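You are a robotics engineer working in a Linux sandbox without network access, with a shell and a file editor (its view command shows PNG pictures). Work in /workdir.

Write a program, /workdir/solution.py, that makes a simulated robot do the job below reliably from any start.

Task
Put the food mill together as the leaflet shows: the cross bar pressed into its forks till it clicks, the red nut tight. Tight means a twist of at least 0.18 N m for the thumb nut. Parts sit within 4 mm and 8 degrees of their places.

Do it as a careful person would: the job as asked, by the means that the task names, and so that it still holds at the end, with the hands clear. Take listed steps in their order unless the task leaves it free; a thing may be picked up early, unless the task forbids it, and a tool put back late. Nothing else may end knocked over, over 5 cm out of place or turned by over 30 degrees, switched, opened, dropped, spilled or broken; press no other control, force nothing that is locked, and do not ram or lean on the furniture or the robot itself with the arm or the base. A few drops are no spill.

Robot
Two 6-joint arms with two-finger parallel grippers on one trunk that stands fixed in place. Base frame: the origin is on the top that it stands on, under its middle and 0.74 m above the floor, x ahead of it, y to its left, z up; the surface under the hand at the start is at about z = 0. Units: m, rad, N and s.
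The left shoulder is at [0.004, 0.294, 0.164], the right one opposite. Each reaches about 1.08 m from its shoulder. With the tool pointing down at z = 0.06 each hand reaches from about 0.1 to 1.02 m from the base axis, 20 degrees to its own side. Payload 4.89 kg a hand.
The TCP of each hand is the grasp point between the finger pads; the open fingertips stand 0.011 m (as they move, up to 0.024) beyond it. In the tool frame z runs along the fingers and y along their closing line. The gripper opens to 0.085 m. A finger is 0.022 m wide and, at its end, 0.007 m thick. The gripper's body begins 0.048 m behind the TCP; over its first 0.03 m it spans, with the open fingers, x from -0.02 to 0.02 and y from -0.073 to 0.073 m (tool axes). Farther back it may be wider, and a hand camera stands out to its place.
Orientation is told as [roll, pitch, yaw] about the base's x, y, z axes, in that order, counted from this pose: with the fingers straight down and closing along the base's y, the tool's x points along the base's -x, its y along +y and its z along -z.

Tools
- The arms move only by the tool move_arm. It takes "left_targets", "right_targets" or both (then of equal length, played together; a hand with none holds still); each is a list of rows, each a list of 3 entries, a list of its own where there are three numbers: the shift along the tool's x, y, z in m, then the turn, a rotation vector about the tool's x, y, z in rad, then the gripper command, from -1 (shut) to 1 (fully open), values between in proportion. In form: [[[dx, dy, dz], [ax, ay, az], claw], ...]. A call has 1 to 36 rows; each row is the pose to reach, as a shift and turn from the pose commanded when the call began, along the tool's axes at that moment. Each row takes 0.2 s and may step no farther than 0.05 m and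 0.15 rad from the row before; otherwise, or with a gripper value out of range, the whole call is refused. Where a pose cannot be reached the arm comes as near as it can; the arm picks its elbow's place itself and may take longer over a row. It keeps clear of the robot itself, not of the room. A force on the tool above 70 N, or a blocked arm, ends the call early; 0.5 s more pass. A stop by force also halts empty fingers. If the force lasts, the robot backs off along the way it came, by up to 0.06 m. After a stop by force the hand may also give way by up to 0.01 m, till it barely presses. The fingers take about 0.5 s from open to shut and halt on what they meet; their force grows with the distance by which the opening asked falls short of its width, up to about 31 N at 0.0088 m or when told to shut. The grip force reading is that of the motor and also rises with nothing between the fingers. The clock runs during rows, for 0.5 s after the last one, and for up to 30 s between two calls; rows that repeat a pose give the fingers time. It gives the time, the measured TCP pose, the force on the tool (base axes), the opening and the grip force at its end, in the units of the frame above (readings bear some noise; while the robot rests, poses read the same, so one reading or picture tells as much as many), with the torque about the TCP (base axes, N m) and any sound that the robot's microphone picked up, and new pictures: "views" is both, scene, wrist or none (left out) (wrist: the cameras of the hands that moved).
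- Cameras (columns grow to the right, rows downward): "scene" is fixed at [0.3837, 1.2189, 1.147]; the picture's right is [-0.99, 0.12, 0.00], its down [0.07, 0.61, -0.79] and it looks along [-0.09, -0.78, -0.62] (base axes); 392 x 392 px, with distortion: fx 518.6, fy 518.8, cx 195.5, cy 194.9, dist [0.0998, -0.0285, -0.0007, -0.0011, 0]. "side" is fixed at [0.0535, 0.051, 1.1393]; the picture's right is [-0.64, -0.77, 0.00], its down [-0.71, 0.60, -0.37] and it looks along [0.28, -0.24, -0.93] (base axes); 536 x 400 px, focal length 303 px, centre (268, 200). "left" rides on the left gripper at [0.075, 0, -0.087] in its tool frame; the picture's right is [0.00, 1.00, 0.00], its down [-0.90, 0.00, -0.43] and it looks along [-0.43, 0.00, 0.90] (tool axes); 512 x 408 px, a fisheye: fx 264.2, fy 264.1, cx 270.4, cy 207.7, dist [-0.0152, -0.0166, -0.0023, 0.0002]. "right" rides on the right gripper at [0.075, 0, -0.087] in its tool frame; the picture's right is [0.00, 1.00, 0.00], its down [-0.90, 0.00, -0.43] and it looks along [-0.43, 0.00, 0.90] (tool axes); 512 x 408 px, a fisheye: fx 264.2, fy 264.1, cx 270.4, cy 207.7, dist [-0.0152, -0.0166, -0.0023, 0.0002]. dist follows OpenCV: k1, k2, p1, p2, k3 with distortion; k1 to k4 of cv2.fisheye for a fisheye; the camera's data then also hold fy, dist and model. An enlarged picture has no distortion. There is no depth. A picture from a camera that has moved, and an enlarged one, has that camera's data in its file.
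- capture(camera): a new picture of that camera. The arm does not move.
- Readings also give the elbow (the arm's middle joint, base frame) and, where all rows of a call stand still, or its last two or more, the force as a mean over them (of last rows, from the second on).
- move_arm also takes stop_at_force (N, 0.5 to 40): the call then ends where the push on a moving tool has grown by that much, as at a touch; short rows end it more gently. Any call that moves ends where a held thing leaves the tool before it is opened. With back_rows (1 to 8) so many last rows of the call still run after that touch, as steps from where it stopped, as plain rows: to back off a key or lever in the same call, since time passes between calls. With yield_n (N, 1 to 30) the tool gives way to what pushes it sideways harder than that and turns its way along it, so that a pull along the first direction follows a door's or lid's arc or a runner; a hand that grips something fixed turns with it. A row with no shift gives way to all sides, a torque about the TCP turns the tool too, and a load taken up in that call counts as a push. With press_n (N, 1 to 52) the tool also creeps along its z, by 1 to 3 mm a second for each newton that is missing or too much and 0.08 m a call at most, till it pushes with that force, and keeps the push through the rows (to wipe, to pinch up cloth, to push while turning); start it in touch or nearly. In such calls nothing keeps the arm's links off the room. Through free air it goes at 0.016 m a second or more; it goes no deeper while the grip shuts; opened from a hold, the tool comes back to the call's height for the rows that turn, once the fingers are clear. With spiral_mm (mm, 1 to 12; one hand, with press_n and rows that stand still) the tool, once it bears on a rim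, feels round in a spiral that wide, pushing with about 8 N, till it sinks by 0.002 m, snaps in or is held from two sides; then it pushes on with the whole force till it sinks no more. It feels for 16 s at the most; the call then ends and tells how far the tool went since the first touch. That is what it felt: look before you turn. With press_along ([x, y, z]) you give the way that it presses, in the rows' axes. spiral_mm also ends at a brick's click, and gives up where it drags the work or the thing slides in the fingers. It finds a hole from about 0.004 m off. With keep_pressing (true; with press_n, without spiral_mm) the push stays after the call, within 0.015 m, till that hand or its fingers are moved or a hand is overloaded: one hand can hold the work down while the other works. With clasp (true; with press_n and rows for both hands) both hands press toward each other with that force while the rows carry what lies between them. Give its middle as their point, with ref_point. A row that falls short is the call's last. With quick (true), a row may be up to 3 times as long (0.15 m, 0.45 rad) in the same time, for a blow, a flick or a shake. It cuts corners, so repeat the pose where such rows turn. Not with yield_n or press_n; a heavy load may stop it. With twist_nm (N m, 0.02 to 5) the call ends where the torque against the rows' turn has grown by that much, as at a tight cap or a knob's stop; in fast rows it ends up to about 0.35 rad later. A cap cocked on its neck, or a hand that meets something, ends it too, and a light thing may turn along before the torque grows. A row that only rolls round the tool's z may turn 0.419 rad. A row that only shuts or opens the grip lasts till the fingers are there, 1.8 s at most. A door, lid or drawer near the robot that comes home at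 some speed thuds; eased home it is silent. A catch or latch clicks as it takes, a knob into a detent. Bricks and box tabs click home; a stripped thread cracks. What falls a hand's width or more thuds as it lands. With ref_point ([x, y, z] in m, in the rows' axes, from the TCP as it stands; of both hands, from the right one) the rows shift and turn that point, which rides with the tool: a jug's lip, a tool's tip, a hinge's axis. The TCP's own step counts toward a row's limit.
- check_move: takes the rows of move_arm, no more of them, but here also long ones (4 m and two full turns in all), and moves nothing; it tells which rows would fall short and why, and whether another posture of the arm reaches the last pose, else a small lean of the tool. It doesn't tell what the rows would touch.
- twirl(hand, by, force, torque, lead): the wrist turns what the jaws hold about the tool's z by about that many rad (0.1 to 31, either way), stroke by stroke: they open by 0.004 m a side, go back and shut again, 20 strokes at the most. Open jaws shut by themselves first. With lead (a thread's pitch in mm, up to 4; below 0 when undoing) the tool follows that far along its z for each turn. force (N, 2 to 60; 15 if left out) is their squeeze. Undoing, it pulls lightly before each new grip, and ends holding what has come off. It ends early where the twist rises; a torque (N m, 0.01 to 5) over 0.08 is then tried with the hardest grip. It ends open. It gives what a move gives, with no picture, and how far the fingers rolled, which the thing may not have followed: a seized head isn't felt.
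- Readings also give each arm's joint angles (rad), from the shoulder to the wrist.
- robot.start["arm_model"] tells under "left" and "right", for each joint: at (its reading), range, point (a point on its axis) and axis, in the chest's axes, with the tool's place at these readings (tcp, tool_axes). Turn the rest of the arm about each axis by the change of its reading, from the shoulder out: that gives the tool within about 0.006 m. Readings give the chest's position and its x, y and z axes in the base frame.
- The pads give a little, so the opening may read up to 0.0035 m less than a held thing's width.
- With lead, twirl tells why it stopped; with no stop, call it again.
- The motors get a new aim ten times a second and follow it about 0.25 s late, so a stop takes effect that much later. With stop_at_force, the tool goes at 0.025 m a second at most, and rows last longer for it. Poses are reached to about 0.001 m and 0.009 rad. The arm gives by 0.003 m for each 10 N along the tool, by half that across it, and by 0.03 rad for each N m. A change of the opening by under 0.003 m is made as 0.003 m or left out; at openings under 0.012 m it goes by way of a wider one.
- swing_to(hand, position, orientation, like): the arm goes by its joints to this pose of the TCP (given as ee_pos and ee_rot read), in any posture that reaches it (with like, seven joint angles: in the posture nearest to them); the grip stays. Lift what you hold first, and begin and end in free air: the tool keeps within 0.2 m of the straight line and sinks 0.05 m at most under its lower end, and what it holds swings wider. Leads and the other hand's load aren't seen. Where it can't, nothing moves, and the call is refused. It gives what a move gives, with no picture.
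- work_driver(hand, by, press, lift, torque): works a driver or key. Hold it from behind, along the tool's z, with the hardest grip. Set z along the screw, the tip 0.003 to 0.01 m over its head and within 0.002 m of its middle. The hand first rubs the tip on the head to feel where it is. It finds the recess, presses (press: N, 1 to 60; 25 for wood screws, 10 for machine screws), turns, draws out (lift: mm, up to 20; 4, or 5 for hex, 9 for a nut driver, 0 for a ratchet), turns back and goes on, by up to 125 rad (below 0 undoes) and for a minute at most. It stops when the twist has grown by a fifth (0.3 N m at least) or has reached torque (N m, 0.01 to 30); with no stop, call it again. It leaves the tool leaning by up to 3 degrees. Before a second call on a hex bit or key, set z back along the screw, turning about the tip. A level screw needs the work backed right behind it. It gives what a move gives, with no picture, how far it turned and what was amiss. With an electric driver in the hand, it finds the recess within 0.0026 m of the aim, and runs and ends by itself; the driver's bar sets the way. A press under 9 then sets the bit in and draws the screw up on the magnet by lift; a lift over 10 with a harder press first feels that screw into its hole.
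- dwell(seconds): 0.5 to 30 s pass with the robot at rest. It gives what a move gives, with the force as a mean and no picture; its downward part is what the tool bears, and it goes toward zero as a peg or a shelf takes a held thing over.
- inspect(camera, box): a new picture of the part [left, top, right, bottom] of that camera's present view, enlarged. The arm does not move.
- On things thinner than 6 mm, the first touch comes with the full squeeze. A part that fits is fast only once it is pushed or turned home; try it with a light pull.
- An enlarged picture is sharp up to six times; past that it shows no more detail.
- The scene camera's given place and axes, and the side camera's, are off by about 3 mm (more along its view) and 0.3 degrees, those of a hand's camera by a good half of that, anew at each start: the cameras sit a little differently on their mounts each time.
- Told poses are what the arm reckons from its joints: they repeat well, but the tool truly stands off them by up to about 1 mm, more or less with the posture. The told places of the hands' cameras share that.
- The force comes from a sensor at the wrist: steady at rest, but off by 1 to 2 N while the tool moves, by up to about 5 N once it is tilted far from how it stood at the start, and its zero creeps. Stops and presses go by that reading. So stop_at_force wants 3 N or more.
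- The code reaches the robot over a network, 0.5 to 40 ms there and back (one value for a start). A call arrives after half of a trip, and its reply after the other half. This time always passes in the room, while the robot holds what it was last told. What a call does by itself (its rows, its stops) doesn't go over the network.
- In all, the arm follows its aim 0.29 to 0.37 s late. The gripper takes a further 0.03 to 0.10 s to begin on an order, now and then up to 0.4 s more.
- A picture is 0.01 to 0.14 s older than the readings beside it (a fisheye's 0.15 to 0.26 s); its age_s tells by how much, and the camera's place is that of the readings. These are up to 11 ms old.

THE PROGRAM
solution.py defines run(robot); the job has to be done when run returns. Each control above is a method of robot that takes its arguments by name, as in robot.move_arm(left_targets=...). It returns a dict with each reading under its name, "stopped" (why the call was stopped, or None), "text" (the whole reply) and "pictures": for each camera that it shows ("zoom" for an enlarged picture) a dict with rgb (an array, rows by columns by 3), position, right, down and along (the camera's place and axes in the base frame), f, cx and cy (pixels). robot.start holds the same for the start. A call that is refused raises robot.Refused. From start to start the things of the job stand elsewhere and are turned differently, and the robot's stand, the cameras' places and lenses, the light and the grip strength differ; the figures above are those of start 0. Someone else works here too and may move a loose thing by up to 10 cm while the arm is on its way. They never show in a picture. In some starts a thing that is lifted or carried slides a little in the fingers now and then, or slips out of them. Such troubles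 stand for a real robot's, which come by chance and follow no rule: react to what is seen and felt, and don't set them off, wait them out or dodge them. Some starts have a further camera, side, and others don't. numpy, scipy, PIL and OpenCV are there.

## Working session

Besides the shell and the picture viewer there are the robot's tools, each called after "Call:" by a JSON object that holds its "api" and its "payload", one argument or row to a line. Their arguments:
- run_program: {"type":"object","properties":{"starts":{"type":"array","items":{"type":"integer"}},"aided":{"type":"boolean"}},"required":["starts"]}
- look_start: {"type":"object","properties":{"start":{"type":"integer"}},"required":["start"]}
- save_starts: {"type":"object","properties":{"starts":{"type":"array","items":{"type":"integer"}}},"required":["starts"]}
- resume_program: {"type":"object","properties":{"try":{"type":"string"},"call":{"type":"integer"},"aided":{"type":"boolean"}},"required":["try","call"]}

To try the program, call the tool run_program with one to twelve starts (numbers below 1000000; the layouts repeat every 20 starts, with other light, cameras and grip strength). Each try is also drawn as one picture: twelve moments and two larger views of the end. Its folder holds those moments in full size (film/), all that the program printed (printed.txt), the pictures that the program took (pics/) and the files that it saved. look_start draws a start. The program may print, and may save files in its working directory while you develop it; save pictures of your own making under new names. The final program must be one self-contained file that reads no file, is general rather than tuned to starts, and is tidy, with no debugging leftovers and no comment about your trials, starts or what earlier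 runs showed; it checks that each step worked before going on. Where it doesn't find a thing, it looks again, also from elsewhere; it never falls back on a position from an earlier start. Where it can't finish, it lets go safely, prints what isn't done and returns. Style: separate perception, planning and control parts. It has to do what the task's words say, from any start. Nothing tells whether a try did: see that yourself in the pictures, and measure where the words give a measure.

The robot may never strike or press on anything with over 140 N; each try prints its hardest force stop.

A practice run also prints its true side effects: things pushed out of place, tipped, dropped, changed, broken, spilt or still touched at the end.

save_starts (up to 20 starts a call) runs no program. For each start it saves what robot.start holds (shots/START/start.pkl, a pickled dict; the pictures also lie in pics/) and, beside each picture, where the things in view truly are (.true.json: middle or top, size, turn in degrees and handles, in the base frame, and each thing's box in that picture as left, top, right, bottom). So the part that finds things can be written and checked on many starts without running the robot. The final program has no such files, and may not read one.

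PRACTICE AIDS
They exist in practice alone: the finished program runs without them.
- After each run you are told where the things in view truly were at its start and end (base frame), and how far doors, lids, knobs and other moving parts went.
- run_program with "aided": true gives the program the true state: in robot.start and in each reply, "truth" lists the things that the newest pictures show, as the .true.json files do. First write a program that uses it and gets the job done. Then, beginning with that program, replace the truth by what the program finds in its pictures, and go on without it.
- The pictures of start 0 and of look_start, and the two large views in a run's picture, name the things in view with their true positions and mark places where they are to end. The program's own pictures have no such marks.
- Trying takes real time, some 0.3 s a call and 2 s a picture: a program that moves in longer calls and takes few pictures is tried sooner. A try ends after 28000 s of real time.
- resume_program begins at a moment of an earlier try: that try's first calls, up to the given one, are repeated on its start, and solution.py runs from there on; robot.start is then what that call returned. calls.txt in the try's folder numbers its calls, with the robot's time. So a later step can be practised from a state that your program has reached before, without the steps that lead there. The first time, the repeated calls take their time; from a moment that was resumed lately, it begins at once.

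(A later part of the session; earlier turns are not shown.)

```bash
cd /workdir; cat src/c3_scene.py src/d1_room.py
```

```text
SEEN_CLEARLY, SEEN_WELL, SEEN = 0.8, 0.55, 0.4
PATTERN_FLOORS = collections.defaultdict(lambda: 0.36, bowl=0.15, stand=0.15)
LYING_FLAT, LYING_LOOSE = (0.003, 0.003, 0.001, 0.004, 0.004, 0.06), (0.005, 0.005, 0.008, 0.1, 0.1, 0.12)
AS_GRIPPED, SLID = (0.001, 0.001, 0.0002, 0.005, 0.02, 0.02), (0.004, 0.001, 0.004, 0.02, 0.1, 0.03)
SLID_FAR = (0.004, 0.001, 0.006, 0.02, 0.15, 0.3)


def likelier(expected, other):
    """The expected fit, unless the pictures clearly favour the other."""
    return other if other.support > expected.support + 0.08 else expected


class Scene:
    """Where the things are. Those that sit in the bowl move with it."""

    def __init__(self):
        self.things, self.fitted = {}, []
        self.edges, self.walls = None, np.zeros((0, 4))

    def shapes(self, *left_out):
        return [(SHAPES[name], T) for name, T in self.things.items() if name not in left_out]

    def put(self, name, T):
        if name == "bowl" and name in self.things:
            change = T @ inverse(self.things[name])
            self.things |= {part: change @ self.things[part] for part in self.fitted}
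        self.things[name] = T

    def turn_over(self, name):
        """A part that looks the same from both sides has proved to be upside down."""
        self.fitted.remove(name)
        self.things[name] = self.things[name] @ RESTS[name][-1]

    def top_of(self, name):
        return self.things[name] @ rise(SHAPES[name].points[:, 2].max())

    def seat_of(self, name):
        """Where a part belongs: the disc and the bar go by the bowl, the others by the part under them."""
        return upright(self.things["bowl"] if name in ("disc", "bar") else self.top_of(HOSTS[name]), PARTS[name].seat)

    def play_of(self, name):
        """How far a fitted part may lie off where it was last seen."""
        lean = 0.005 if name == "disc" else 0.012 if "bar" in self.fitted else 0.025
        return 0.001, 0.001, 0.0004, lean, lean, 0.001 if name == "disc" else 0.1

    def is_seated(self, name, height):
        T = inverse(self.things["bowl"]) @ self.things[name]
        in_line = name != "bar" or abs(T[0, 0]) > np.cos(rad(3.5))
        return in_line and np.hypot(*T[:2, 3]) < 0.006 and -0.01 < T[2, 3] - height < 0.0055 and lean_of(T) < rad(10)

    def is_by_bowl(self, T):
        return np.linalg.norm((T - self.things["bowl"])[:2, 3]) < 0.2 and T[2, 3] > 0.03

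    def map_table(self, overview):
        """Find the table's edges as planes; each is taken for a wall unless the floor shows beyond it."""
        starts = overview.table()
        ends = np.roll(starts, -1, 0)
        inward = unit((ends - starts)[:, ::-1] * (1, -1))
        inward *= np.sign(((starts.mean(0) - starts) * inward).sum(1))[:, None]
        self.edges, walls = np.c_[inward, np.zeros(4), -(inward * starts).sum(1)], []
        for a, b, plane in zip(starts, ends, self.edges):
            beyond = np.linspace(a, b, 40) - 0.04 * plane[:2]
            found = sample(overview.layer(0), (beyond[:, ::-1] - GRID_START[::-1]) / CELL).mean(0)
            if found[RED] + found[WOOD] < 0.5 * found[-1] and plane[0] < 0.7:
                walls.append(plane)
        self.walls = np.reshape(walls, (-1, 4))

    def lying(self, name, guess, views):
        """The pose of a loose thing near a guess: at rest on the table, unless the pictures say otherwise."""
        blockers, (place, rest) = self.shapes(name), nearest_rest(name, guess)
        flat = fit(SHAPES[name], place @ rest, views, LYING_FLAT, blockers, place)
        if name == "bowl" or (flat.support > SEEN_CLEARLY and name != "paddle"):
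            return flat
        return likelier(flat, fit(SHAPES[name], guess, views, LYING_LOOSE, blockers, guess @ inverse(rest)))

    def overview(self, views, *sought):
        """The wide views, with the things covered that aren't sought."""
        overview = Overview([ColourView(view) for view in views])
        if self.edges is None:
            self.map_table(overview)
        overview.cover(self.shapes(*sought, *self.fitted * ("bowl" in sought)))
        return overview

    def find(self, name, overview, views, near=None):
        """The best fit of a thing on the table, or only within reach of a place; None where it doesn't show."""
        def allowed(places):
            on_table = (places @ self.edges[:, :2].T + self.edges[:, 3] > 0.008).all(1)
            on_table &= np.linalg.norm(np.c_[places[:, 0], abs(places[:, 1])] - SHOULDER[:2], axis=1) > 0.085
            return on_table & (near is None or np.linalg.norm(places - near[:2, 3], axis=1) < 0.3)

        best, most = None, 0
        if name in PARTS:
            overview.crop(self.edges)
        for rest, degrees, groups in patterns_of(name):
            for score, place in overview.candidates(degrees, groups, allowed):
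                found = Fit(place, score) if name == "leaflet" else self.lying(name, place @ rest, views)
                merit = score * found.support ** 3
                if found.support > SEEN and score * found.support > PATTERN_FLOORS[name] and merit > most:
                    best, most = found, merit
            if best and best.support > SEEN_CLEARLY:
                break
        return best

    def find_all(self, names, views):
        """Look for these things in wide views; returns those that are still missing."""
        overview, missing = self.overview(views, *names), []
        for name in (name for name in PATTERNS if name in names):
            found = self.find(name, overview, views)
            if found:
                self.put(name, found.pose)
                overview.cover([(SHAPES[name], found.pose)])
            else:
                missing.append(name)
        return missing

    def find_in_bowl(self, name, views):
        """Look for a part in the bowl or on it. Tells whether it was found."""
        guesses = [self.seat_of(name) @ turn(Z, yaw) for yaw in rad(range(0, 360, 15))]
        fits = [fit(SHAPES[name], T, views, LYING_LOOSE, self.shapes(name)) for T in guesses]
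        best = max(fits, key=lambda found: found.support)
        if best.support > SEEN_WELL:
            self.things[name] = best.pose
            if self.is_seated(name, PARTS[name].seat):
                self.fitted.append(name)
        return best.support > SEEN_WELL

    def confirm(self, name, views):
        """Measure a loose thing anew where it was. Tells whether it is still there."""
        found = self.lying(name, self.things[name], views)
        if found.support > SEEN_WELL:
            self.put(name, found.pose)
        return found.support > SEEN_WELL

    def update(self, views):
        """Check every loose thing in wide views and look for those that are gone; returns the missing ones."""
        gone = [name for name in PATTERNS if name not in self.fitted
                and (name == "leaflet" or name not in self.things or not self.confirm(name, views))]
        return self.find_all(gone, views)

    def track(self, name, views):
        """Measure a loose thing anew; unless it shows clearly, look round there too. Tells whether it was found."""
        here, found = self.lying(name, self.things[name], views), None
        if here.support < (SEEN_CLEARLY if name in PARTS else SEEN_WELL):
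            found = self.find(name, self.overview(views[:1], name), views, self.things[name])
        if here.support > SEEN_WELL:
            found = likelier(here, found or here)
        if found:
            self.put(name, found.pose)
        return found is not None

    def strays(self, view, *left_out):
        """The loose things that should show well in this view but are no longer near it."""
        lost = []
        for name in [name for name in self.things if name not in (*left_out, *self.fitted, "leaflet")]:
            points = apply(self.things[name], SHAPES[name].cloud)
            shown = view.holds(view.project(points), 20) & ~view.robot_hides(points, 0.002)
            shown &= ~hidden(view.eye, points, self.shapes(name, *self.fitted))
            if shown.mean() > 0.7 and np.linalg.norm(points.mean(0) - view.eye) < 0.4:
                if self.lying(name, self.things[name], [view]).support < SEEN and not self.track(name, [view]):
                    lost.append(name)
        return lost

    def measure_bowl(self, views, extra=()):
        found = fit(SHAPES["bowl"], self.things["bowl"], views, (0.003, 0.003, 0.0005, 0.002, 0.002, 0.03),
                    self.shapes("bowl") + list(extra))
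        if found.support > SEEN:
            self.put("bowl", found.pose)
        return found.support > SEEN

    def measure_fitted(self, name, views, spreads, extra=()):
        """Measure a part in the bowl anew, the narrowest spread first. Tells whether the pictures bear it out."""
        blockers = self.shapes(name) + list(extra)
        found = functools.reduce(likelier, (fit(SHAPES[name], self.things[name], views, s, blockers) for s in spreads))
        if found.support > SEEN:
            self.things[name] = found.pose
        return found.support > SEEN


def grip_seen(name, views, grip):
    """The tool's pose in the frame of the part that it holds, or None where the part doesn't show."""
    def sunk(depth, spread):
        lower = rise(-depth) @ hand
        return fit(SHAPES[name], lower @ inverse(grip), views, spread, frame=lower @ rise(0.015))

    hand, spin = views[0].hand, np.r_[np.zeros(5), 0.12 * (name == "nut")]
    found = likelier(sunk(0, AS_GRIPPED + spin), sunk(0, SLID + spin))
    for depth in (0.012, 0.024, 0.036) if found.support < SEEN_WELL else ():
        found = likelier(found, sunk(depth, SLID_FAR))
    return inverse(found.pose) @ hand if found.support > SEEN else None


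# =============================================================================
# Planning
# =============================================================================

SELF_MARGIN, FREE_MARGIN = 0.038, 0.03
ROW_SHIFT, ROW_TURN = 0.035, 0.11


def other(side):
    return "right" if side == "left" else "left"


def arm_links(side, joints, opening):
    """One posture's capsules (start, end, radius): the links from the base out, then the hand."""
    T, links = skeleton(side, joints)
    reach = opening / 2 + 0.007
    hand = [((-0.04, 0, -0.099), (0.075, 0, -0.097), 0.028), ((0, -0.054, -0.075), (0, 0.054, -0.075), 0.024)]
    hand += [((0, s * (reach + 0.012), -0.04), (0, s * reach, tip_reach(opening) - 0.01), 0.016) for s in (1, -1)]
    return [(a[0], b[0], r) for a, b, r in links] + [(apply(T[0], a), apply(T[0], b), r) for a, b, r in hand]


def capsule_gaps(spheres, capsules):
    """For each posture, the least gap between its spheres (x, y, z, radius) and the capsules."""
    columns = [np.broadcast_arrays(*column) for column in zip(*capsules)]
    start, end, radius = np.stack(columns[0], -2), np.stack(columns[1], -2), np.stack(columns[2], -1)
    axis = (end - start)[..., None, :, :]
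    offset = spheres[:, :, None, :3] - start[..., None, :, :]
    offset -= axis * ((offset * axis).sum(-1) / (axis * axis).sum(-1)).clip(0, 1)[..., None]
    return (np.sqrt((offset * offset).sum(-1)) - radius - spheres[:, :, None, 3]).min((1, 2))


@dataclass
class Room:
    """What an arm has to keep clear of."""
    things: dict
    walls: np.ndarray
    joints: dict
    openings: dict

    def without(self, *names):
        return replace(self, things={name: T for name, T in self.things.items() if name not in names})

    def posed(self, side, joints, opening):
        return replace(self, joints=self.joints | {side: joints}, openings=self.openings | {side: opening})

    def shapes(self):
        return [(SHAPES[name], T) for name, T in self.things.items()]

    def links(self, side):
        """The capsules of the robot that may block this hand's camera."""
        own, others = (arm_links(s, self.joints[s], self.openings[s]) for s in (side, other(side)))
        return own[:6] + others + MAST + FLANGES

    def thing_gaps(self, spheres):
        flat = spheres.reshape(-1, 4)
        gaps = (flat[:, :3] @ self.walls[:, :3].T + self.walls[:, 3]).min(1, initial=1.0) - flat[:, 3]
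        for shape, T in self.shapes():
            local = apply(inverse(T), flat[:, :3])
            near = np.linalg.norm(local - shape.centre, axis=1) < shape.radius + flat[:, 3] + 2 * FREE_MARGIN
            gaps[near] = np.minimum(gaps[near], shape.gap(local[near]) - flat[near, 3])
        return gaps.reshape(spheres.shape[:2]).min(1)

    def gaps(self, side, joints, opening, load=None):
        """For each posture three gaps: to the robot (beyond its margin), to things and walls, to the table."""
        T, links = skeleton(side, joints)

        def riding(balls):
            centres = balls[:, :3] @ np.swapaxes(T[:, :3, :3], 1, 2) + T[:, None, :3, 3]
            return np.dstack([centres, np.broadcast_to(balls[:, 3], centres.shape[:2])])

        def beads(a, b, radius):
            count = 2 + int(np.linalg.norm(b[0] - a[0]) / 0.045)
            return np.dstack([np.linspace(a, b, count, axis=1), np.full((len(a), count), radius)])

        hand = np.hstack([riding(hand_spheres(opening))] + [beads(*link) for link in links[6:]])
        whole = np.hstack([hand] + [beads(*link) for link in links[2:6]])
        rest = MAST + arm_links(other(side), self.joints[other(side)], self.openings[other(side)])
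        robot = np.minimum(capsule_gaps(hand, links[:3]), capsule_gaps(whole, rest)) - SELF_MARGIN
        things = np.ones(len(T))
        if load is not None:
            carried = riding(np.c_[load, np.zeros(len(load))])
            things = np.minimum(capsule_gaps(carried, links[:5]), capsule_gaps(carried, rest))
            hand, whole = np.hstack([hand, carried]), np.hstack([whole, carried])
        return np.c_[robot, np.minimum(things, self.thing_gaps(whole)), (hand[..., 2] - hand[..., 3]).min(1)]

    def least_gaps(self, side, poses, opening, load=None):
        """The least gaps along the straight ways between the poses; negative where the arm can't go."""
        steps = poses[:1] + [T for A, B in zip(poses, poses[1:]) for T in between(A, B, 0.025, 0.2)]
        joints = [solve_joints(side, T) for T in steps]
        if any(q is None for q in joints) or np.abs(np.diff(joints, axis=0)).max(initial=0) > 0.8:
            return -np.ones(3)
        return self.gaps(side, np.array(joints), opening, load).min(0)

    def route(self, side, goal, load=None):
        """Tool poses on a free way to the goal, with as much room as can be had; none if there is no way.

        An empty hand keeps high. A load stays low where it can, so that it wouldn't fall far.
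        """
        opening, ends = self.openings[side], [self.joints[side], solve_joints(side, goal)]
        if ends[1] is None:
            return []
        end_poses = skeleton(side, ends)[0]
        end_gaps = self.gaps(side, np.array(ends), opening, load) - 0.001

        def clear(joints, margin):
            height = 0.16 if load is None and margin == FREE_MARGIN else FREE_MARGIN
            away = np.linalg.norm(skeleton(side, joints)[0][:, None, :3, 3] - end_poses[:, :3, 3], axis=2)
            eased = (end_gaps + away[..., None] * (0.02, 5 * margin, 3 * height)).min(1)
            return (self.gaps(side, joints, opening, load) >= np.minimum((0.001, margin, height), eased)).all(1)

        def free(a, b, margin):
            joints = np.linspace(a, b, 3 + int(np.abs(b - a) @ (30, 30, 25, 12, 12, 6)))
            return all(clear(joints[k::3], margin).all() for k in (1, 0, 2))

        for margin, count in ((FREE_MARGIN, 15), (0.02, 40), (0.012, 60), (0.005, 80)):
            stations = way_stations(side, ends, count)
            stations = np.vstack([ends, stations[clear(stations, margin)]])
            tolls = 1 + 40 * (load is not None) * np.maximum(self.gaps(side, stations, opening, load)[:, 2] - 0.04, 0)
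            stops = shortest_way(stations, tolls, functools.partial(free, margin=margin))
            if stops is not None:
                return [T for a, b in zip(stops, stops[1:]) for T in joint_line(side, a, b)]
        return []


def way_stations(side, end_joints, count):
    """Postures to go by: over, behind and about both ends, between them, and spread over the table."""
    random = np.random.default_rng(count)
    line = skeleton(side, np.linspace(*end_joints, 9))[0]
    ends = line[[0, -1]]
    poses = [rise(up) @ T @ rise(-back) for T, up, back in itertools.product(ends, (0, 0.05, 0.12, 0.22), (0, 0.08))
             if up or back]
    poses += [rise(ends[:, 2, 3].min() + up - T[2, 3]) @ T for T in line[1:-1] for up in (0.012, 0.05, 0.1, 0.16)]
    for T, size in itertools.product(ends, np.linspace(0.2, 1, count)):
        shift, spin = random.uniform((-0.16, -0.16, 0), (0.16, 0.16, 0.25)), random.normal(0, (0.15, 0.15, 0.6))
        poses.append(pose(size * shift) @ T @ pose(rotvec=size ** 2 * spin))
    for _ in range(count):
        poses.append(tool_pose(random.uniform((0.15, -0.6, 0.25), (0.5, 0.6, 0.45)), random.uniform(-2.5, 2.5)))
    return np.array([q for q in (solve_joints(side, T) for T in poses) if q is not None])


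def shortest_way(postures, tolls, free, tries=600):
    """The cheapest chain of free moves from the first posture to the second, checking moves only as needed."""
    lengths = np.linalg.norm((postures[:, None] - postures) * (1, 1, 1, 0.4, 0.4, 0.15), axis=2) + 0.02
    lengths *= tolls[:, None] + tolls
    checked = set()
    for _ in range(tries):
        before = dijkstra(lengths, indices=0, return_predecessors=True)[1]
        if before[1] < 0:
            break
        chain = [1]
        while chain[0]:
            chain.insert(0, before[chain[0]])
        for a, b in zip(chain, chain[1:]):
            if (a, b) not in checked and not free(postures[a], postures[b]):
                lengths[a, b] = lengths[b, a] = np.inf
                break
            checked.add((a, b))
        else:
            return postures[chain]
    return None


def joint_line(side, a, b):
    """Tool poses, each one row apart, on the straight way between two postures."""
    poses = skeleton(side, np.linspace(a, b, 40))[0]
    longest = max(max(distance(A, B) / ROW_SHIFT, angle_between(A, B) / ROW_TURN) for A, B in zip(poses, poses[1:]))
    return list(skeleton(side, np.linspace(a, b, 2 + int(39 * longest))[1:])[0])
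```

```bash
cd /workdir; cat src/d2_plans.py src/e_control.py
```

```text
SIDE_ROOM, LOOK_BACK, LIFT, TIP_CLEARANCE = 0.007, 0.08, 0.025, 0.0025
FITTING_TILTS, MOVING_TILTS = (0, 12, -12, 25), np.arange(-180, 180, 11.25)
FIT, MOVE, HAND_OVER = "fit", "move", "hand over"
REST_POSTURES = [np.array([pan, lift, 1.55 - lift, 1.55, np.pi / 2, 0])
                 for pan, lift in ((0, -0.15), (-0.8, -0.15), (-1.5, -0.15), (-0.45, -0.4), (0.7, -0.15))]


@dataclass
class Grip:
    """The tool's pose in a part's frame, and the width between the fingers."""
    pose: np.ndarray
    width: float

    @property
    def wide(self):
        return self.width + 2 * SIDE_ROOM

    def load(self, name):
        """The held part's points in the tool frame."""
        return apply(inverse(self.pose), SHAPES[name].cloud)

    def lack(self, T):
        """How much higher the fingertips have to be to stay off the table, with the part at T."""
        reach = self.wide / 2 + 0.007
        tips = corners((-0.011, 0.011), (-reach, reach), [tip_reach(self.width)])
        return max(TIP_CLEARANCE - apply(T @ self.pose, tips)[:, 2].min(), 0)

    def cleared(self, T):
        """The grip, slid along its pads until the fingertips stay off the table."""
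        hand = T @ self.pose
        up = Z - hand[2, 1] * hand[:3, 1]
        return Grip(inverse(T) @ pose(self.lack(T) * up / max(up[2], 0.1)) @ hand, self.width)

    def suits(self, T):
        """Whether the hand comes from above and has room over the table, with the part at T."""
        hand, spheres = T @ self.pose, hand_spheres(self.wide)
        lowest = (apply(hand, spheres[:, :3])[:, 2] - spheres[:, 3]).min()
        return hand[2, 2] < -0.15 and abs(hand[2, 1]) < 0.6 and self.lack(T) < 0.008 and lowest > -self.lack(T)


@dataclass
class Transfer:
    """Which arm takes a part with which grip while the other one rests, and what it does with the part."""
    side: str
    rest: np.ndarray
    grip: Grip
    aim: str


def grip_at(pinch, yaw, tilt):
    """Whatever the tilt, the pads' lowest corner keeps to the pinch's depth."""
    raised = max(0.008 * np.cos(tilt) + 0.011 * abs(np.sin(tilt)) - pinch.depth, 0)
    tool = tool_pose(raised * Z, yaw, tilt) @ rise(0.008 - tip_reach(pinch.width))
    return Grip(pose(pinch.middle, pinch.roll * X) @ tool, pinch.width)


def slant_of(hand):
    return np.pi - lean_of(hand)


def grip_options(name, T):
    """(cost, aim, kind, grip) for the grips on a part that lies at T, the cheapest first.

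    A part that can't be fitted at once is moved to a handier spot and stood more upright on the way.
    The bar, which can't be rolled over on the table, goes from hand to hand for that.
    """
    options, fallen = [], lean_of(T) > rad(40)
    for pinch in PARTS[name].pinches:
        for tilt, yaw in itertools.product(rad(FITTING_TILTS) if pinch.precise and not fallen else (), rad(pinch.yaws)):
            options.append((1.5 * abs(tilt) + pinch.cost, FIT, (pinch, tilt), grip_at(pinch, yaw, tilt)))
        for tilt, yaw in itertools.product(rad(MOVING_TILTS), rad(pinch.yaws)):
            plain = grip_at(pinch, yaw, tilt)
            slant = slant_of(T @ plain.pose)
            for rest in RESTS[name] if slant < rad(60) else ():
                grip = plain.cleared(rest).cleared(T)
                if distance(grip.pose, plain.pose) < 0.011 and grip.suits(rest) and grip.suits(T):
                    cost = 1.5 + 0.25 * (slant + slant_of(rest @ grip.pose)) + pinch.cost
                    passed = fallen and abs(pinch.middle[0]) > 0.05
                    options.append((cost + 2 * lean_of(rest) * (not passed), HAND_OVER if passed else MOVE, None, grip))
                    break
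    return sorted(options, key=lambda option: option[0])


def rooms_with_idle_arm(room, side):
    """The room for this arm, with the other one in each of its free rest postures."""
    idle, clear = other(side), room.posed(side, REST_POSTURES[0], FULLY_OPEN)
    free = [q for q in REST_POSTURES if (clear.gaps(idle, q, FULLY_OPEN) > (0, 0.02, 0)).all()]
    return [room.posed(idle, q, FULLY_OPEN) for q in free]


def strain(side, T, gaps):
    """What speaks against a pose: little room, joints near their ends, a stretched arm."""
    q = solve_joints(side, T)
    slack = np.minimum(q - JOINT_RANGE[:, 0], JOINT_RANGE[:, 1] - q).min()
    return np.maximum(np.array([0.02, 0.025, 0.45, 1.2]) - (gaps[0], gaps[1], slack, q[2]), 0) @ (25, 60, 1, 0.5)


def lift_height(room, name, T):
    """How far a part is raised straight up: off the table, or out of the bowl."""
    points = apply(inverse(room.things["bowl"]) @ T, SHAPES[name].cloud)
    inside = (np.hypot(points[:, 0], points[:, 1]) < 0.095) & (points[:, 2] > 0.04)
    return max(LIFT, PARTS[name].entry + 0.005 - points[:, 2].min()) if inside.mean() > 0.3 else LIFT


def pick_strain(room, side, name, T, grip):
    """The strain of taking the part, which lies at T, with this grip; infinite if that can't be done."""
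    hold = T @ grip.pose
    if solve_joints(side, hold) is None:
        return np.inf
    way = [hold @ rise(-LOOK_BACK), hold, rise(lift_height(room, name, T)) @ hold]
    gaps = room.without(name).least_gaps(side, way, grip.wide)
    if (gaps < (0, 0.003, 0)).any():
        return np.inf
    if replace(room, things={name: T}).least_gaps(side, [hold, hold @ rise(-0.05)], grip.wide)[1] < 0:
        return np.inf
    return strain(side, hold, gaps)


def placings(room, side, name, seat, grip, origin):
    """(cost, the part's final pose) for each way of bringing it from a tool pose to its seat, the best first."""
    part, found = PARTS[name], []
    around = room.without(name, "disc", "paddle", "bar")
    for yaw in rad(np.arange(0, 360, part.symmetry)):
        T = seat @ turn(Z, yaw)
        hold = T @ grip.pose
        way = [rise(part.entry - part.seat + 0.04) @ hold, hold, hold @ rise(-0.06)]
        gaps = around.least_gaps(side, way, grip.wide)
        if (gaps > (0, 0.004, 0)).all():
            travel = np.abs(solve_joints(side, hold) - solve_joints(side, origin, 0.2)).max()
            found.append((strain(side, hold, gaps) + 0.15 * travel, T))
    return sorted(found, key=lambda option: option[0])


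def plan_transfer(room, name, seat, tried):
    """The best way to take a part. Holds like those that were tried before count against."""
    T, best, least, seatings = room.things[name], None, np.inf, {}
    rooms = [(side, rank, work) for side in SIDES for rank, work in enumerate(rooms_with_idle_arm(room, side))]
    for (cost, aim, kind, grip), (side, rank, work) in itertools.product(grip_options(name, T), rooms):
        hold, key = T @ grip.pose, (kind, side, rank)
        cost += 0.15 * rank + 0.6 * sum(s == side and angle_between(hold, H) < 0.4 for s, H in tried)
        if cost + seatings.get(key, 0) < least:
            cost += pick_strain(work, side, name, T, grip)
        if aim == FIT and cost < least and key not in seatings:
            seatings[key] = 0.5 * min((s for s, _ in placings(work, side, name, seat, grip, hold)), default=np.inf)
        if cost + seatings.get(key, 0) < least:
            best, least = Transfer(side, work.joints[other(side)], grip, aim), cost + seatings.get(key, 0)
    if best is None:
        raise Trouble(f"no hand can get at the {name}")
    return best


def free_spots(room, side, name, rest):
    """(cost, pose) for poses of a part on the bare table in this arm's easy reach, the best first."""
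    here, spots = skeleton(side, room.joints[side])[0][0], []
    for spot in corners(np.arange(0.22, 0.62, 0.04), np.arange(-0.6, 0.61, 0.05), [0]):
        reach = np.linalg.norm(spot - SHOULDER * (1, SIDES[side], 0))
        for yaw in rad(range(0, 360, 30)) if 0.3 < reach < 0.7 else ():
            T = pose(spot, yaw * Z) @ rest
            gap = room.thing_gaps(np.insert(apply(T, SHAPES[name].cloud), 3, 0, 1)[None])[0]
            if gap > 0.02:
                spots.append((20 * max(0.06 - gap, 0) + abs(reach - 0.42) + 0.5 * distance(T, here), T))
    return sorted(spots, key=lambda spot: spot[0])


def set_down_poses(room, side, name, grip):
    """Yield poses in which this arm can leave the held part, as upright and as handy to take again as can be."""
    for rest in filter(grip.suits, RESTS[name]):
        options = grip_options(name, rest)
        next_grips = [option[3] for option in options if option[0] < options[0][0] + 0.05]
        found, least = [], np.inf
        for cost, T in free_spots(room, side, name, rise(grip.lack(rest)) @ rest):
            if cost < least + 0.3:
                cost += pick_strain(room, side, name, T, grip)
            if cost < least + 0.3:
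                cost += min(pick_strain(room, side, name, T, g) for g in next_grips[::1 + len(next_grips) // 5])
            if cost < least + 0.3:
                found, least = found + [(cost, T)], min(least, cost)
        yield from [T for _, T in sorted(found, key=lambda spot: spot[0])][:20:4]


def plan_hand_over(room, side, name, grip):
    """The held part's pose, and the other hand's grip from its upper side, at which the hands can meet."""
    taker, best, least, random = other(side), None, np.inf, np.random.default_rng(0)
    seconds = [grip_at(pinch, yaw, 0) for pinch in PARTS[name].pinches if not pinch.roll for yaw in rad(pinch.yaws)]
    seconds = [second for second in seconds if 0.1 < abs(second.pose[0, 3] - grip.pose[0, 3]) < 0.14]
    for spin in Rotation.from_quat(random.normal(size=(3000, 4))).as_rotvec():
        T = pose(random.uniform((0.25, -0.25, 0.15), (0.55, 0.25, 0.35)), spin)
        hold = T @ grip.pose
        reachable = [second for second in seconds if solve_joints(taker, T @ second.pose) is not None]
        if not reachable or solve_joints(side, hold) is None:
            continue
        gaps = room.least_gaps(side, [hold, hold @ rise(-LOOK_BACK)], grip.wide, grip.load(name))
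        cost = 2 * T[2, 3] + strain(side, hold, gaps) if (gaps > (0, 0.03, 0.04)).all() else np.inf
        for second in reachable if cost < least else ():
            total = cost + pick_strain(room.posed(side, solve_joints(side, hold), grip.wide), taker, name, T, second)
            if total < least:
                best, least = (T, second), total
    if best is None:
        raise Trouble(f"the hands can't pass the {name} between them")
    return best


def way_in(things, name, T):
    """The part's poses from its entry height down to its seat T; the bar follows the shaft at first."""
    part = PARTS[name]
    if name != "bar":
        return [rise(part.entry - part.seat) @ T, rise(min(0.03, part.entry - part.seat - 0.001)) @ T, T]
    shaft = [apply(things["paddle"], (z - things["paddle"][2, 3]) * Z) for z in (part.entry, 0.162, 0.13)]
    return [pose(point - T[:3, 3]) @ T for point in shaft] + [rise(0.007) @ T, T]


def camera_eye(hand):
    return apply(hand, CAMERA_PLACE)


def plan_hover(room, side, name, T, grip, key_points):
    """A tool pose near the way in from which the camera sees the key points past the held part."""
    over, best, most = rise(PARTS[name].entry - T[2, 3]) @ T @ grip.pose, None, -np.inf
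    load, axes = grip.load(name), unit(np.array([over[:3, 0] * (-1, -1, 0), over[:3, 1] * (1, 1, 0), Z]))
    for offset in corners((0, -0.02, 0.02, 0.04, 0.07), (0, -0.02, 0.02, -0.04, 0.04), (0.015, 0.035)):
        hand = pose(offset @ axes) @ over
        blockers = [(hand_shape(round(grip.width * 1000)), hand), (SHAPES[name], hand @ inverse(grip.pose))]
        merit = (~hidden(camera_eye(hand), key_points, blockers, -0.003)).mean() - 3 * np.linalg.norm(offset)
        if merit > most and (room.least_gaps(side, [hand, over], grip.width, load) > 0).all():
            best, most = hand, merit
    if best is None:
        raise Trouble(f"no room to hold the {name} over the bowl")
    return best


def plan_lookouts(room, side, point, count, height):
    """Tool poses over a point, turned as differently as can be, from which the camera sees it."""
    options = []
    for yaw in rad(np.arange(0, 360, 15)):
        T = tool_pose(point + Z * height, yaw) @ pose(-0.025 * X)
        if (room.least_gaps(side, [T], FULLY_OPEN) > (0.003, 0.02, 0)).all():
            q = solve_joints(side, T)
            links = room.posed(side, q, FULLY_OPEN).links(side)
            if not robot_hides(camera_eye(T), point + ring(0.04, 0, 6), [], links, 0).any():
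                options.append((q[5], T))
    options.sort(key=lambda option: option[0])
    poses = [T for roll, T in options if abs(roll) < 2.3] or [T for _, T in options]
    return [poses[k] for k in np.linspace(0, len(poses) - 1, min(count, len(poses))).round().astype(int)]


def plan_upright_work(room, poses, opening):
    """(arm, the other one's rest posture, index) for the best of these tool poses to come down on from above."""
    best, least = None, np.inf
    for side in SIDES:
        for rank, work in enumerate(rooms_with_idle_arm(room, side)):
            for index, T in enumerate(poses):
                gaps = work.least_gaps(side, [T @ rise(-LOOK_BACK), T], opening)
                cost = strain(side, T, gaps) + 0.15 * rank if (gaps > 0).all() else np.inf
                cost += 0.3 * distance(skeleton(side, room.joints[side])[0][0], T)
                if cost < least:
                    best, least = (side, work.joints[other(side)], index), cost
    if best is None:
        raise Trouble("no hand can get over the bowl")
    return best


def stop_pose(axis, azimuth, tilt):
    """Shut fingers, pointing at the shaft, in the way of the crank's knob."""
    return tool_pose(axis * (1, 1, 0) + 0.08 * ring(1, 0, 1, phase=azimuth)[0] + 0.16 * Z, azimuth, tilt)


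def plan_tightening(room):
    """(turning arm, its grip's pose, the azimuth and tilt of the other hand that keeps the crank from turning)."""
    nut, best, least = room.things["nut"], None, np.inf
    grips = [upright(nut, nut[2, 3]) @ grip_at(PARTS["nut"].pinches[0], yaw, 0).pose for yaw in rad(ALL_ROUND[1::2])]
    towards_handle = yaw_of(room.things["bowl"]) + rad(77)
    for side, tilt, turn_by in itertools.product(SIDES, rad((80, 70, 60)), rad(np.arange(-180, 180, 10))):
        holder, azimuth = other(side), towards_handle + turn_by
        stop = stop_pose(nut[:3, 3], azimuth, tilt)
        gaps = room.posed(side, REST_POSTURES[0], FULLY_OPEN).least_gaps(holder, [stop @ rise(-0.07), stop], 0)
        if (gaps < (0, 0.006, 0.02)).any():
            continue
        cost = strain(holder, stop, gaps) + 0.15 * abs(turn_by) + (rad(80) - tilt)
        joints = [(q, T) for q, T in ((solve_joints(side, T), T) for T in grips) if q is not None]
        if cost >= least or len(joints) < 9:
            continue
        work = room.without("nut", "paddle").posed(holder, solve_joints(holder, stop), 0)
        gaps = work.gaps(side, np.array([q for q, _ in joints]), 0.04)
        cost += 40 * max(-gaps[:, 0].min(), 0)
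        if (gaps.min(0) > (-0.02, 0.003, 0)).all() and cost < least:
            start = max(range(len(joints)), key=lambda k: min(gaps[k, 0], 0.02) - 0.002 * abs(joints[k][0][5]))
            best, least = (side, inverse(nut) @ joints[start][1], azimuth, tilt), cost
    if best is None:
        raise Trouble("no way to hold the crank while the nut is turned")
    return best


# =============================================================================
# Control
# =============================================================================

class Arms:
    """The robot's arms, grippers and hand cameras."""

    def __init__(self, robot):
        self.robot, self.reading = robot, dict(robot.start)
        self.claws = dict.fromkeys(SIDES, 1.0)
        self.mounts = {side: np.eye(4) for side in SIDES}
        self.sounds = []

    def tool(self, side):
        roll, tilt, yaw = self.reading[f"{side}_ee_rot"]
        return tool_pose(self.reading[f"{side}_ee_pos"], yaw, tilt, roll)

    def joints(self, side):
        return np.array(self.reading[f"{side}_joint angles"])[[0, 1, 3, 4, 5, 6]]

    def opening(self, side):
        return self.reading[f"{side}_opening"]

    def holds_something(self, side):
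        return self.claws[side] == -1 and self.opening(side) > 0.003

    def call(self, control, **arguments):
        try:
            reply = getattr(self.robot, control)(**arguments)
        except self.robot.Refused as refusal:
            raise Trouble(f"{control} was refused: {refusal}") from None
        self.reading |= reply
        self.sounds += re.findall(r"\w+", " ".join(re.findall(r"^heard: (.*)$", reply["text"], re.MULTILINE)))
        return reply

    def play(self, side, steps, **options):
        """Run rows, given as poses in the present tool frame. Returns why the call was stopped, if it was."""
        rows = [[T[:3, 3].tolist(), rotvec_of(T).tolist(), self.claws[side]] for T in steps]
        return self.call("move_arm", **{f"{side}_targets": rows}, **options)["stopped"]

    def follow(self, side, poses):
        """Go through free air. A stretch that ends short, as it does after a push, is taken up once more."""
        again = False
        while poses:
            stretch, here = poses[:20], inverse(self.tool(side))
            stopped = self.play(side, [here @ T for T in stretch + stretch[-1:] * 2])
            if self.claws[side] == -1 and "left the tool" in (stopped or ""):
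                raise Trouble(f"something slipped out of the {side} hand")
            if not stopped and distance(self.tool(side), stretch[-1]) < 0.005:
                poses, again = poses[20:], False
            elif again or (stopped and "left the tool" not in stopped):
                raise Trouble(f"the {side} arm didn't get through: {stopped or 'it fell short'}")
            else:
                near = min(range(len(stretch)), key=lambda k: distance(self.tool(side), stretch[k]))
                poses, again = between(self.tool(side), stretch[near], ROW_SHIFT, ROW_TURN) + poses[near + 1:], True

    def go_straight(self, side, goal):
        self.follow(side, between(self.tool(side), goal, ROW_SHIFT, ROW_TURN))

    def feel(self, side, poses, force=5):
        """Go through the poses until something is touched. Tells whether the way was free."""
        here = inverse(self.tool(side))
        return not self.play(side, [here @ T for T in poses + poses[-1:]], stop_at_force=force)

    def feel_to(self, side, goal, slow=0.01, force=5):
        """The same on a straight line, slowly over its last stretch."""
        start = self.tool(side)
        late = pose(unit(start[:3, 3] - goal[:3, 3]) * min(slow, distance(start, goal))) @ goal
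        return self.feel(side, between(start, late) + between(late, goal, 0.002), force)

    def press(self, side, force, **options):
        """Push straight down with this force."""
        down = (self.tool(side)[:3, :3].T @ -Z).tolist()
        self.play(side, [np.eye(4)] * 12, press_n=force, press_along=down, **options)

    def weight(self, side):
        """What the tool bears at rest."""
        return -self.call("dwell", seconds=0.5)[f"{side}_ft_force"][2]

    def set_fingers(self, side, opening):
        """Open to this width, or shut with zero. Returns the opening reached."""
        claw = float(np.clip(2 * opening / FULLY_OPEN - 1, -1, 1))
        if claw != self.claws[side]:
            self.claws[side] = claw
            self.play(side, [np.eye(4)] * 3)
        return self.opening(side)

    def screw(self, side, torque, pitch):
        """Turn the held nut on for a while. Tells whether it came up to the torque."""
        reply = self.call("twirl", hand=side, by=20, lead=pitch, torque=torque)
        self.claws[side] = 2 * self.opening(side) / FULLY_OPEN - 1
        return "rose to the torque" in reply["text"]

    def look(self, side, links, spots=()):
        """The hand camera's wide view, then an enlarged one of each spot (point, radius) that lies in it."""
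        def view(picture):
            return View(picture, self.tool(side), self.opening(side), self.mounts[side], links)

        views = [view(self.call("capture", camera=side)["pictures"][side])]
        size = np.array(views[0].rgb.shape[1::-1])
        for point, radius in spots:
            middle, half = views[0].project(point), int(np.clip(radius / views[0].pixel_size(point), 43, 200))
            if views[0].holds(middle):
                corner = np.clip(middle.round() - half, 0, size - 2 * half).astype(int).tolist()
                box = corner + [c + 2 * half for c in corner]
                views.append(view(self.call("inspect", camera=side, box=box)["pictures"]["zoom"]))
        return views
```

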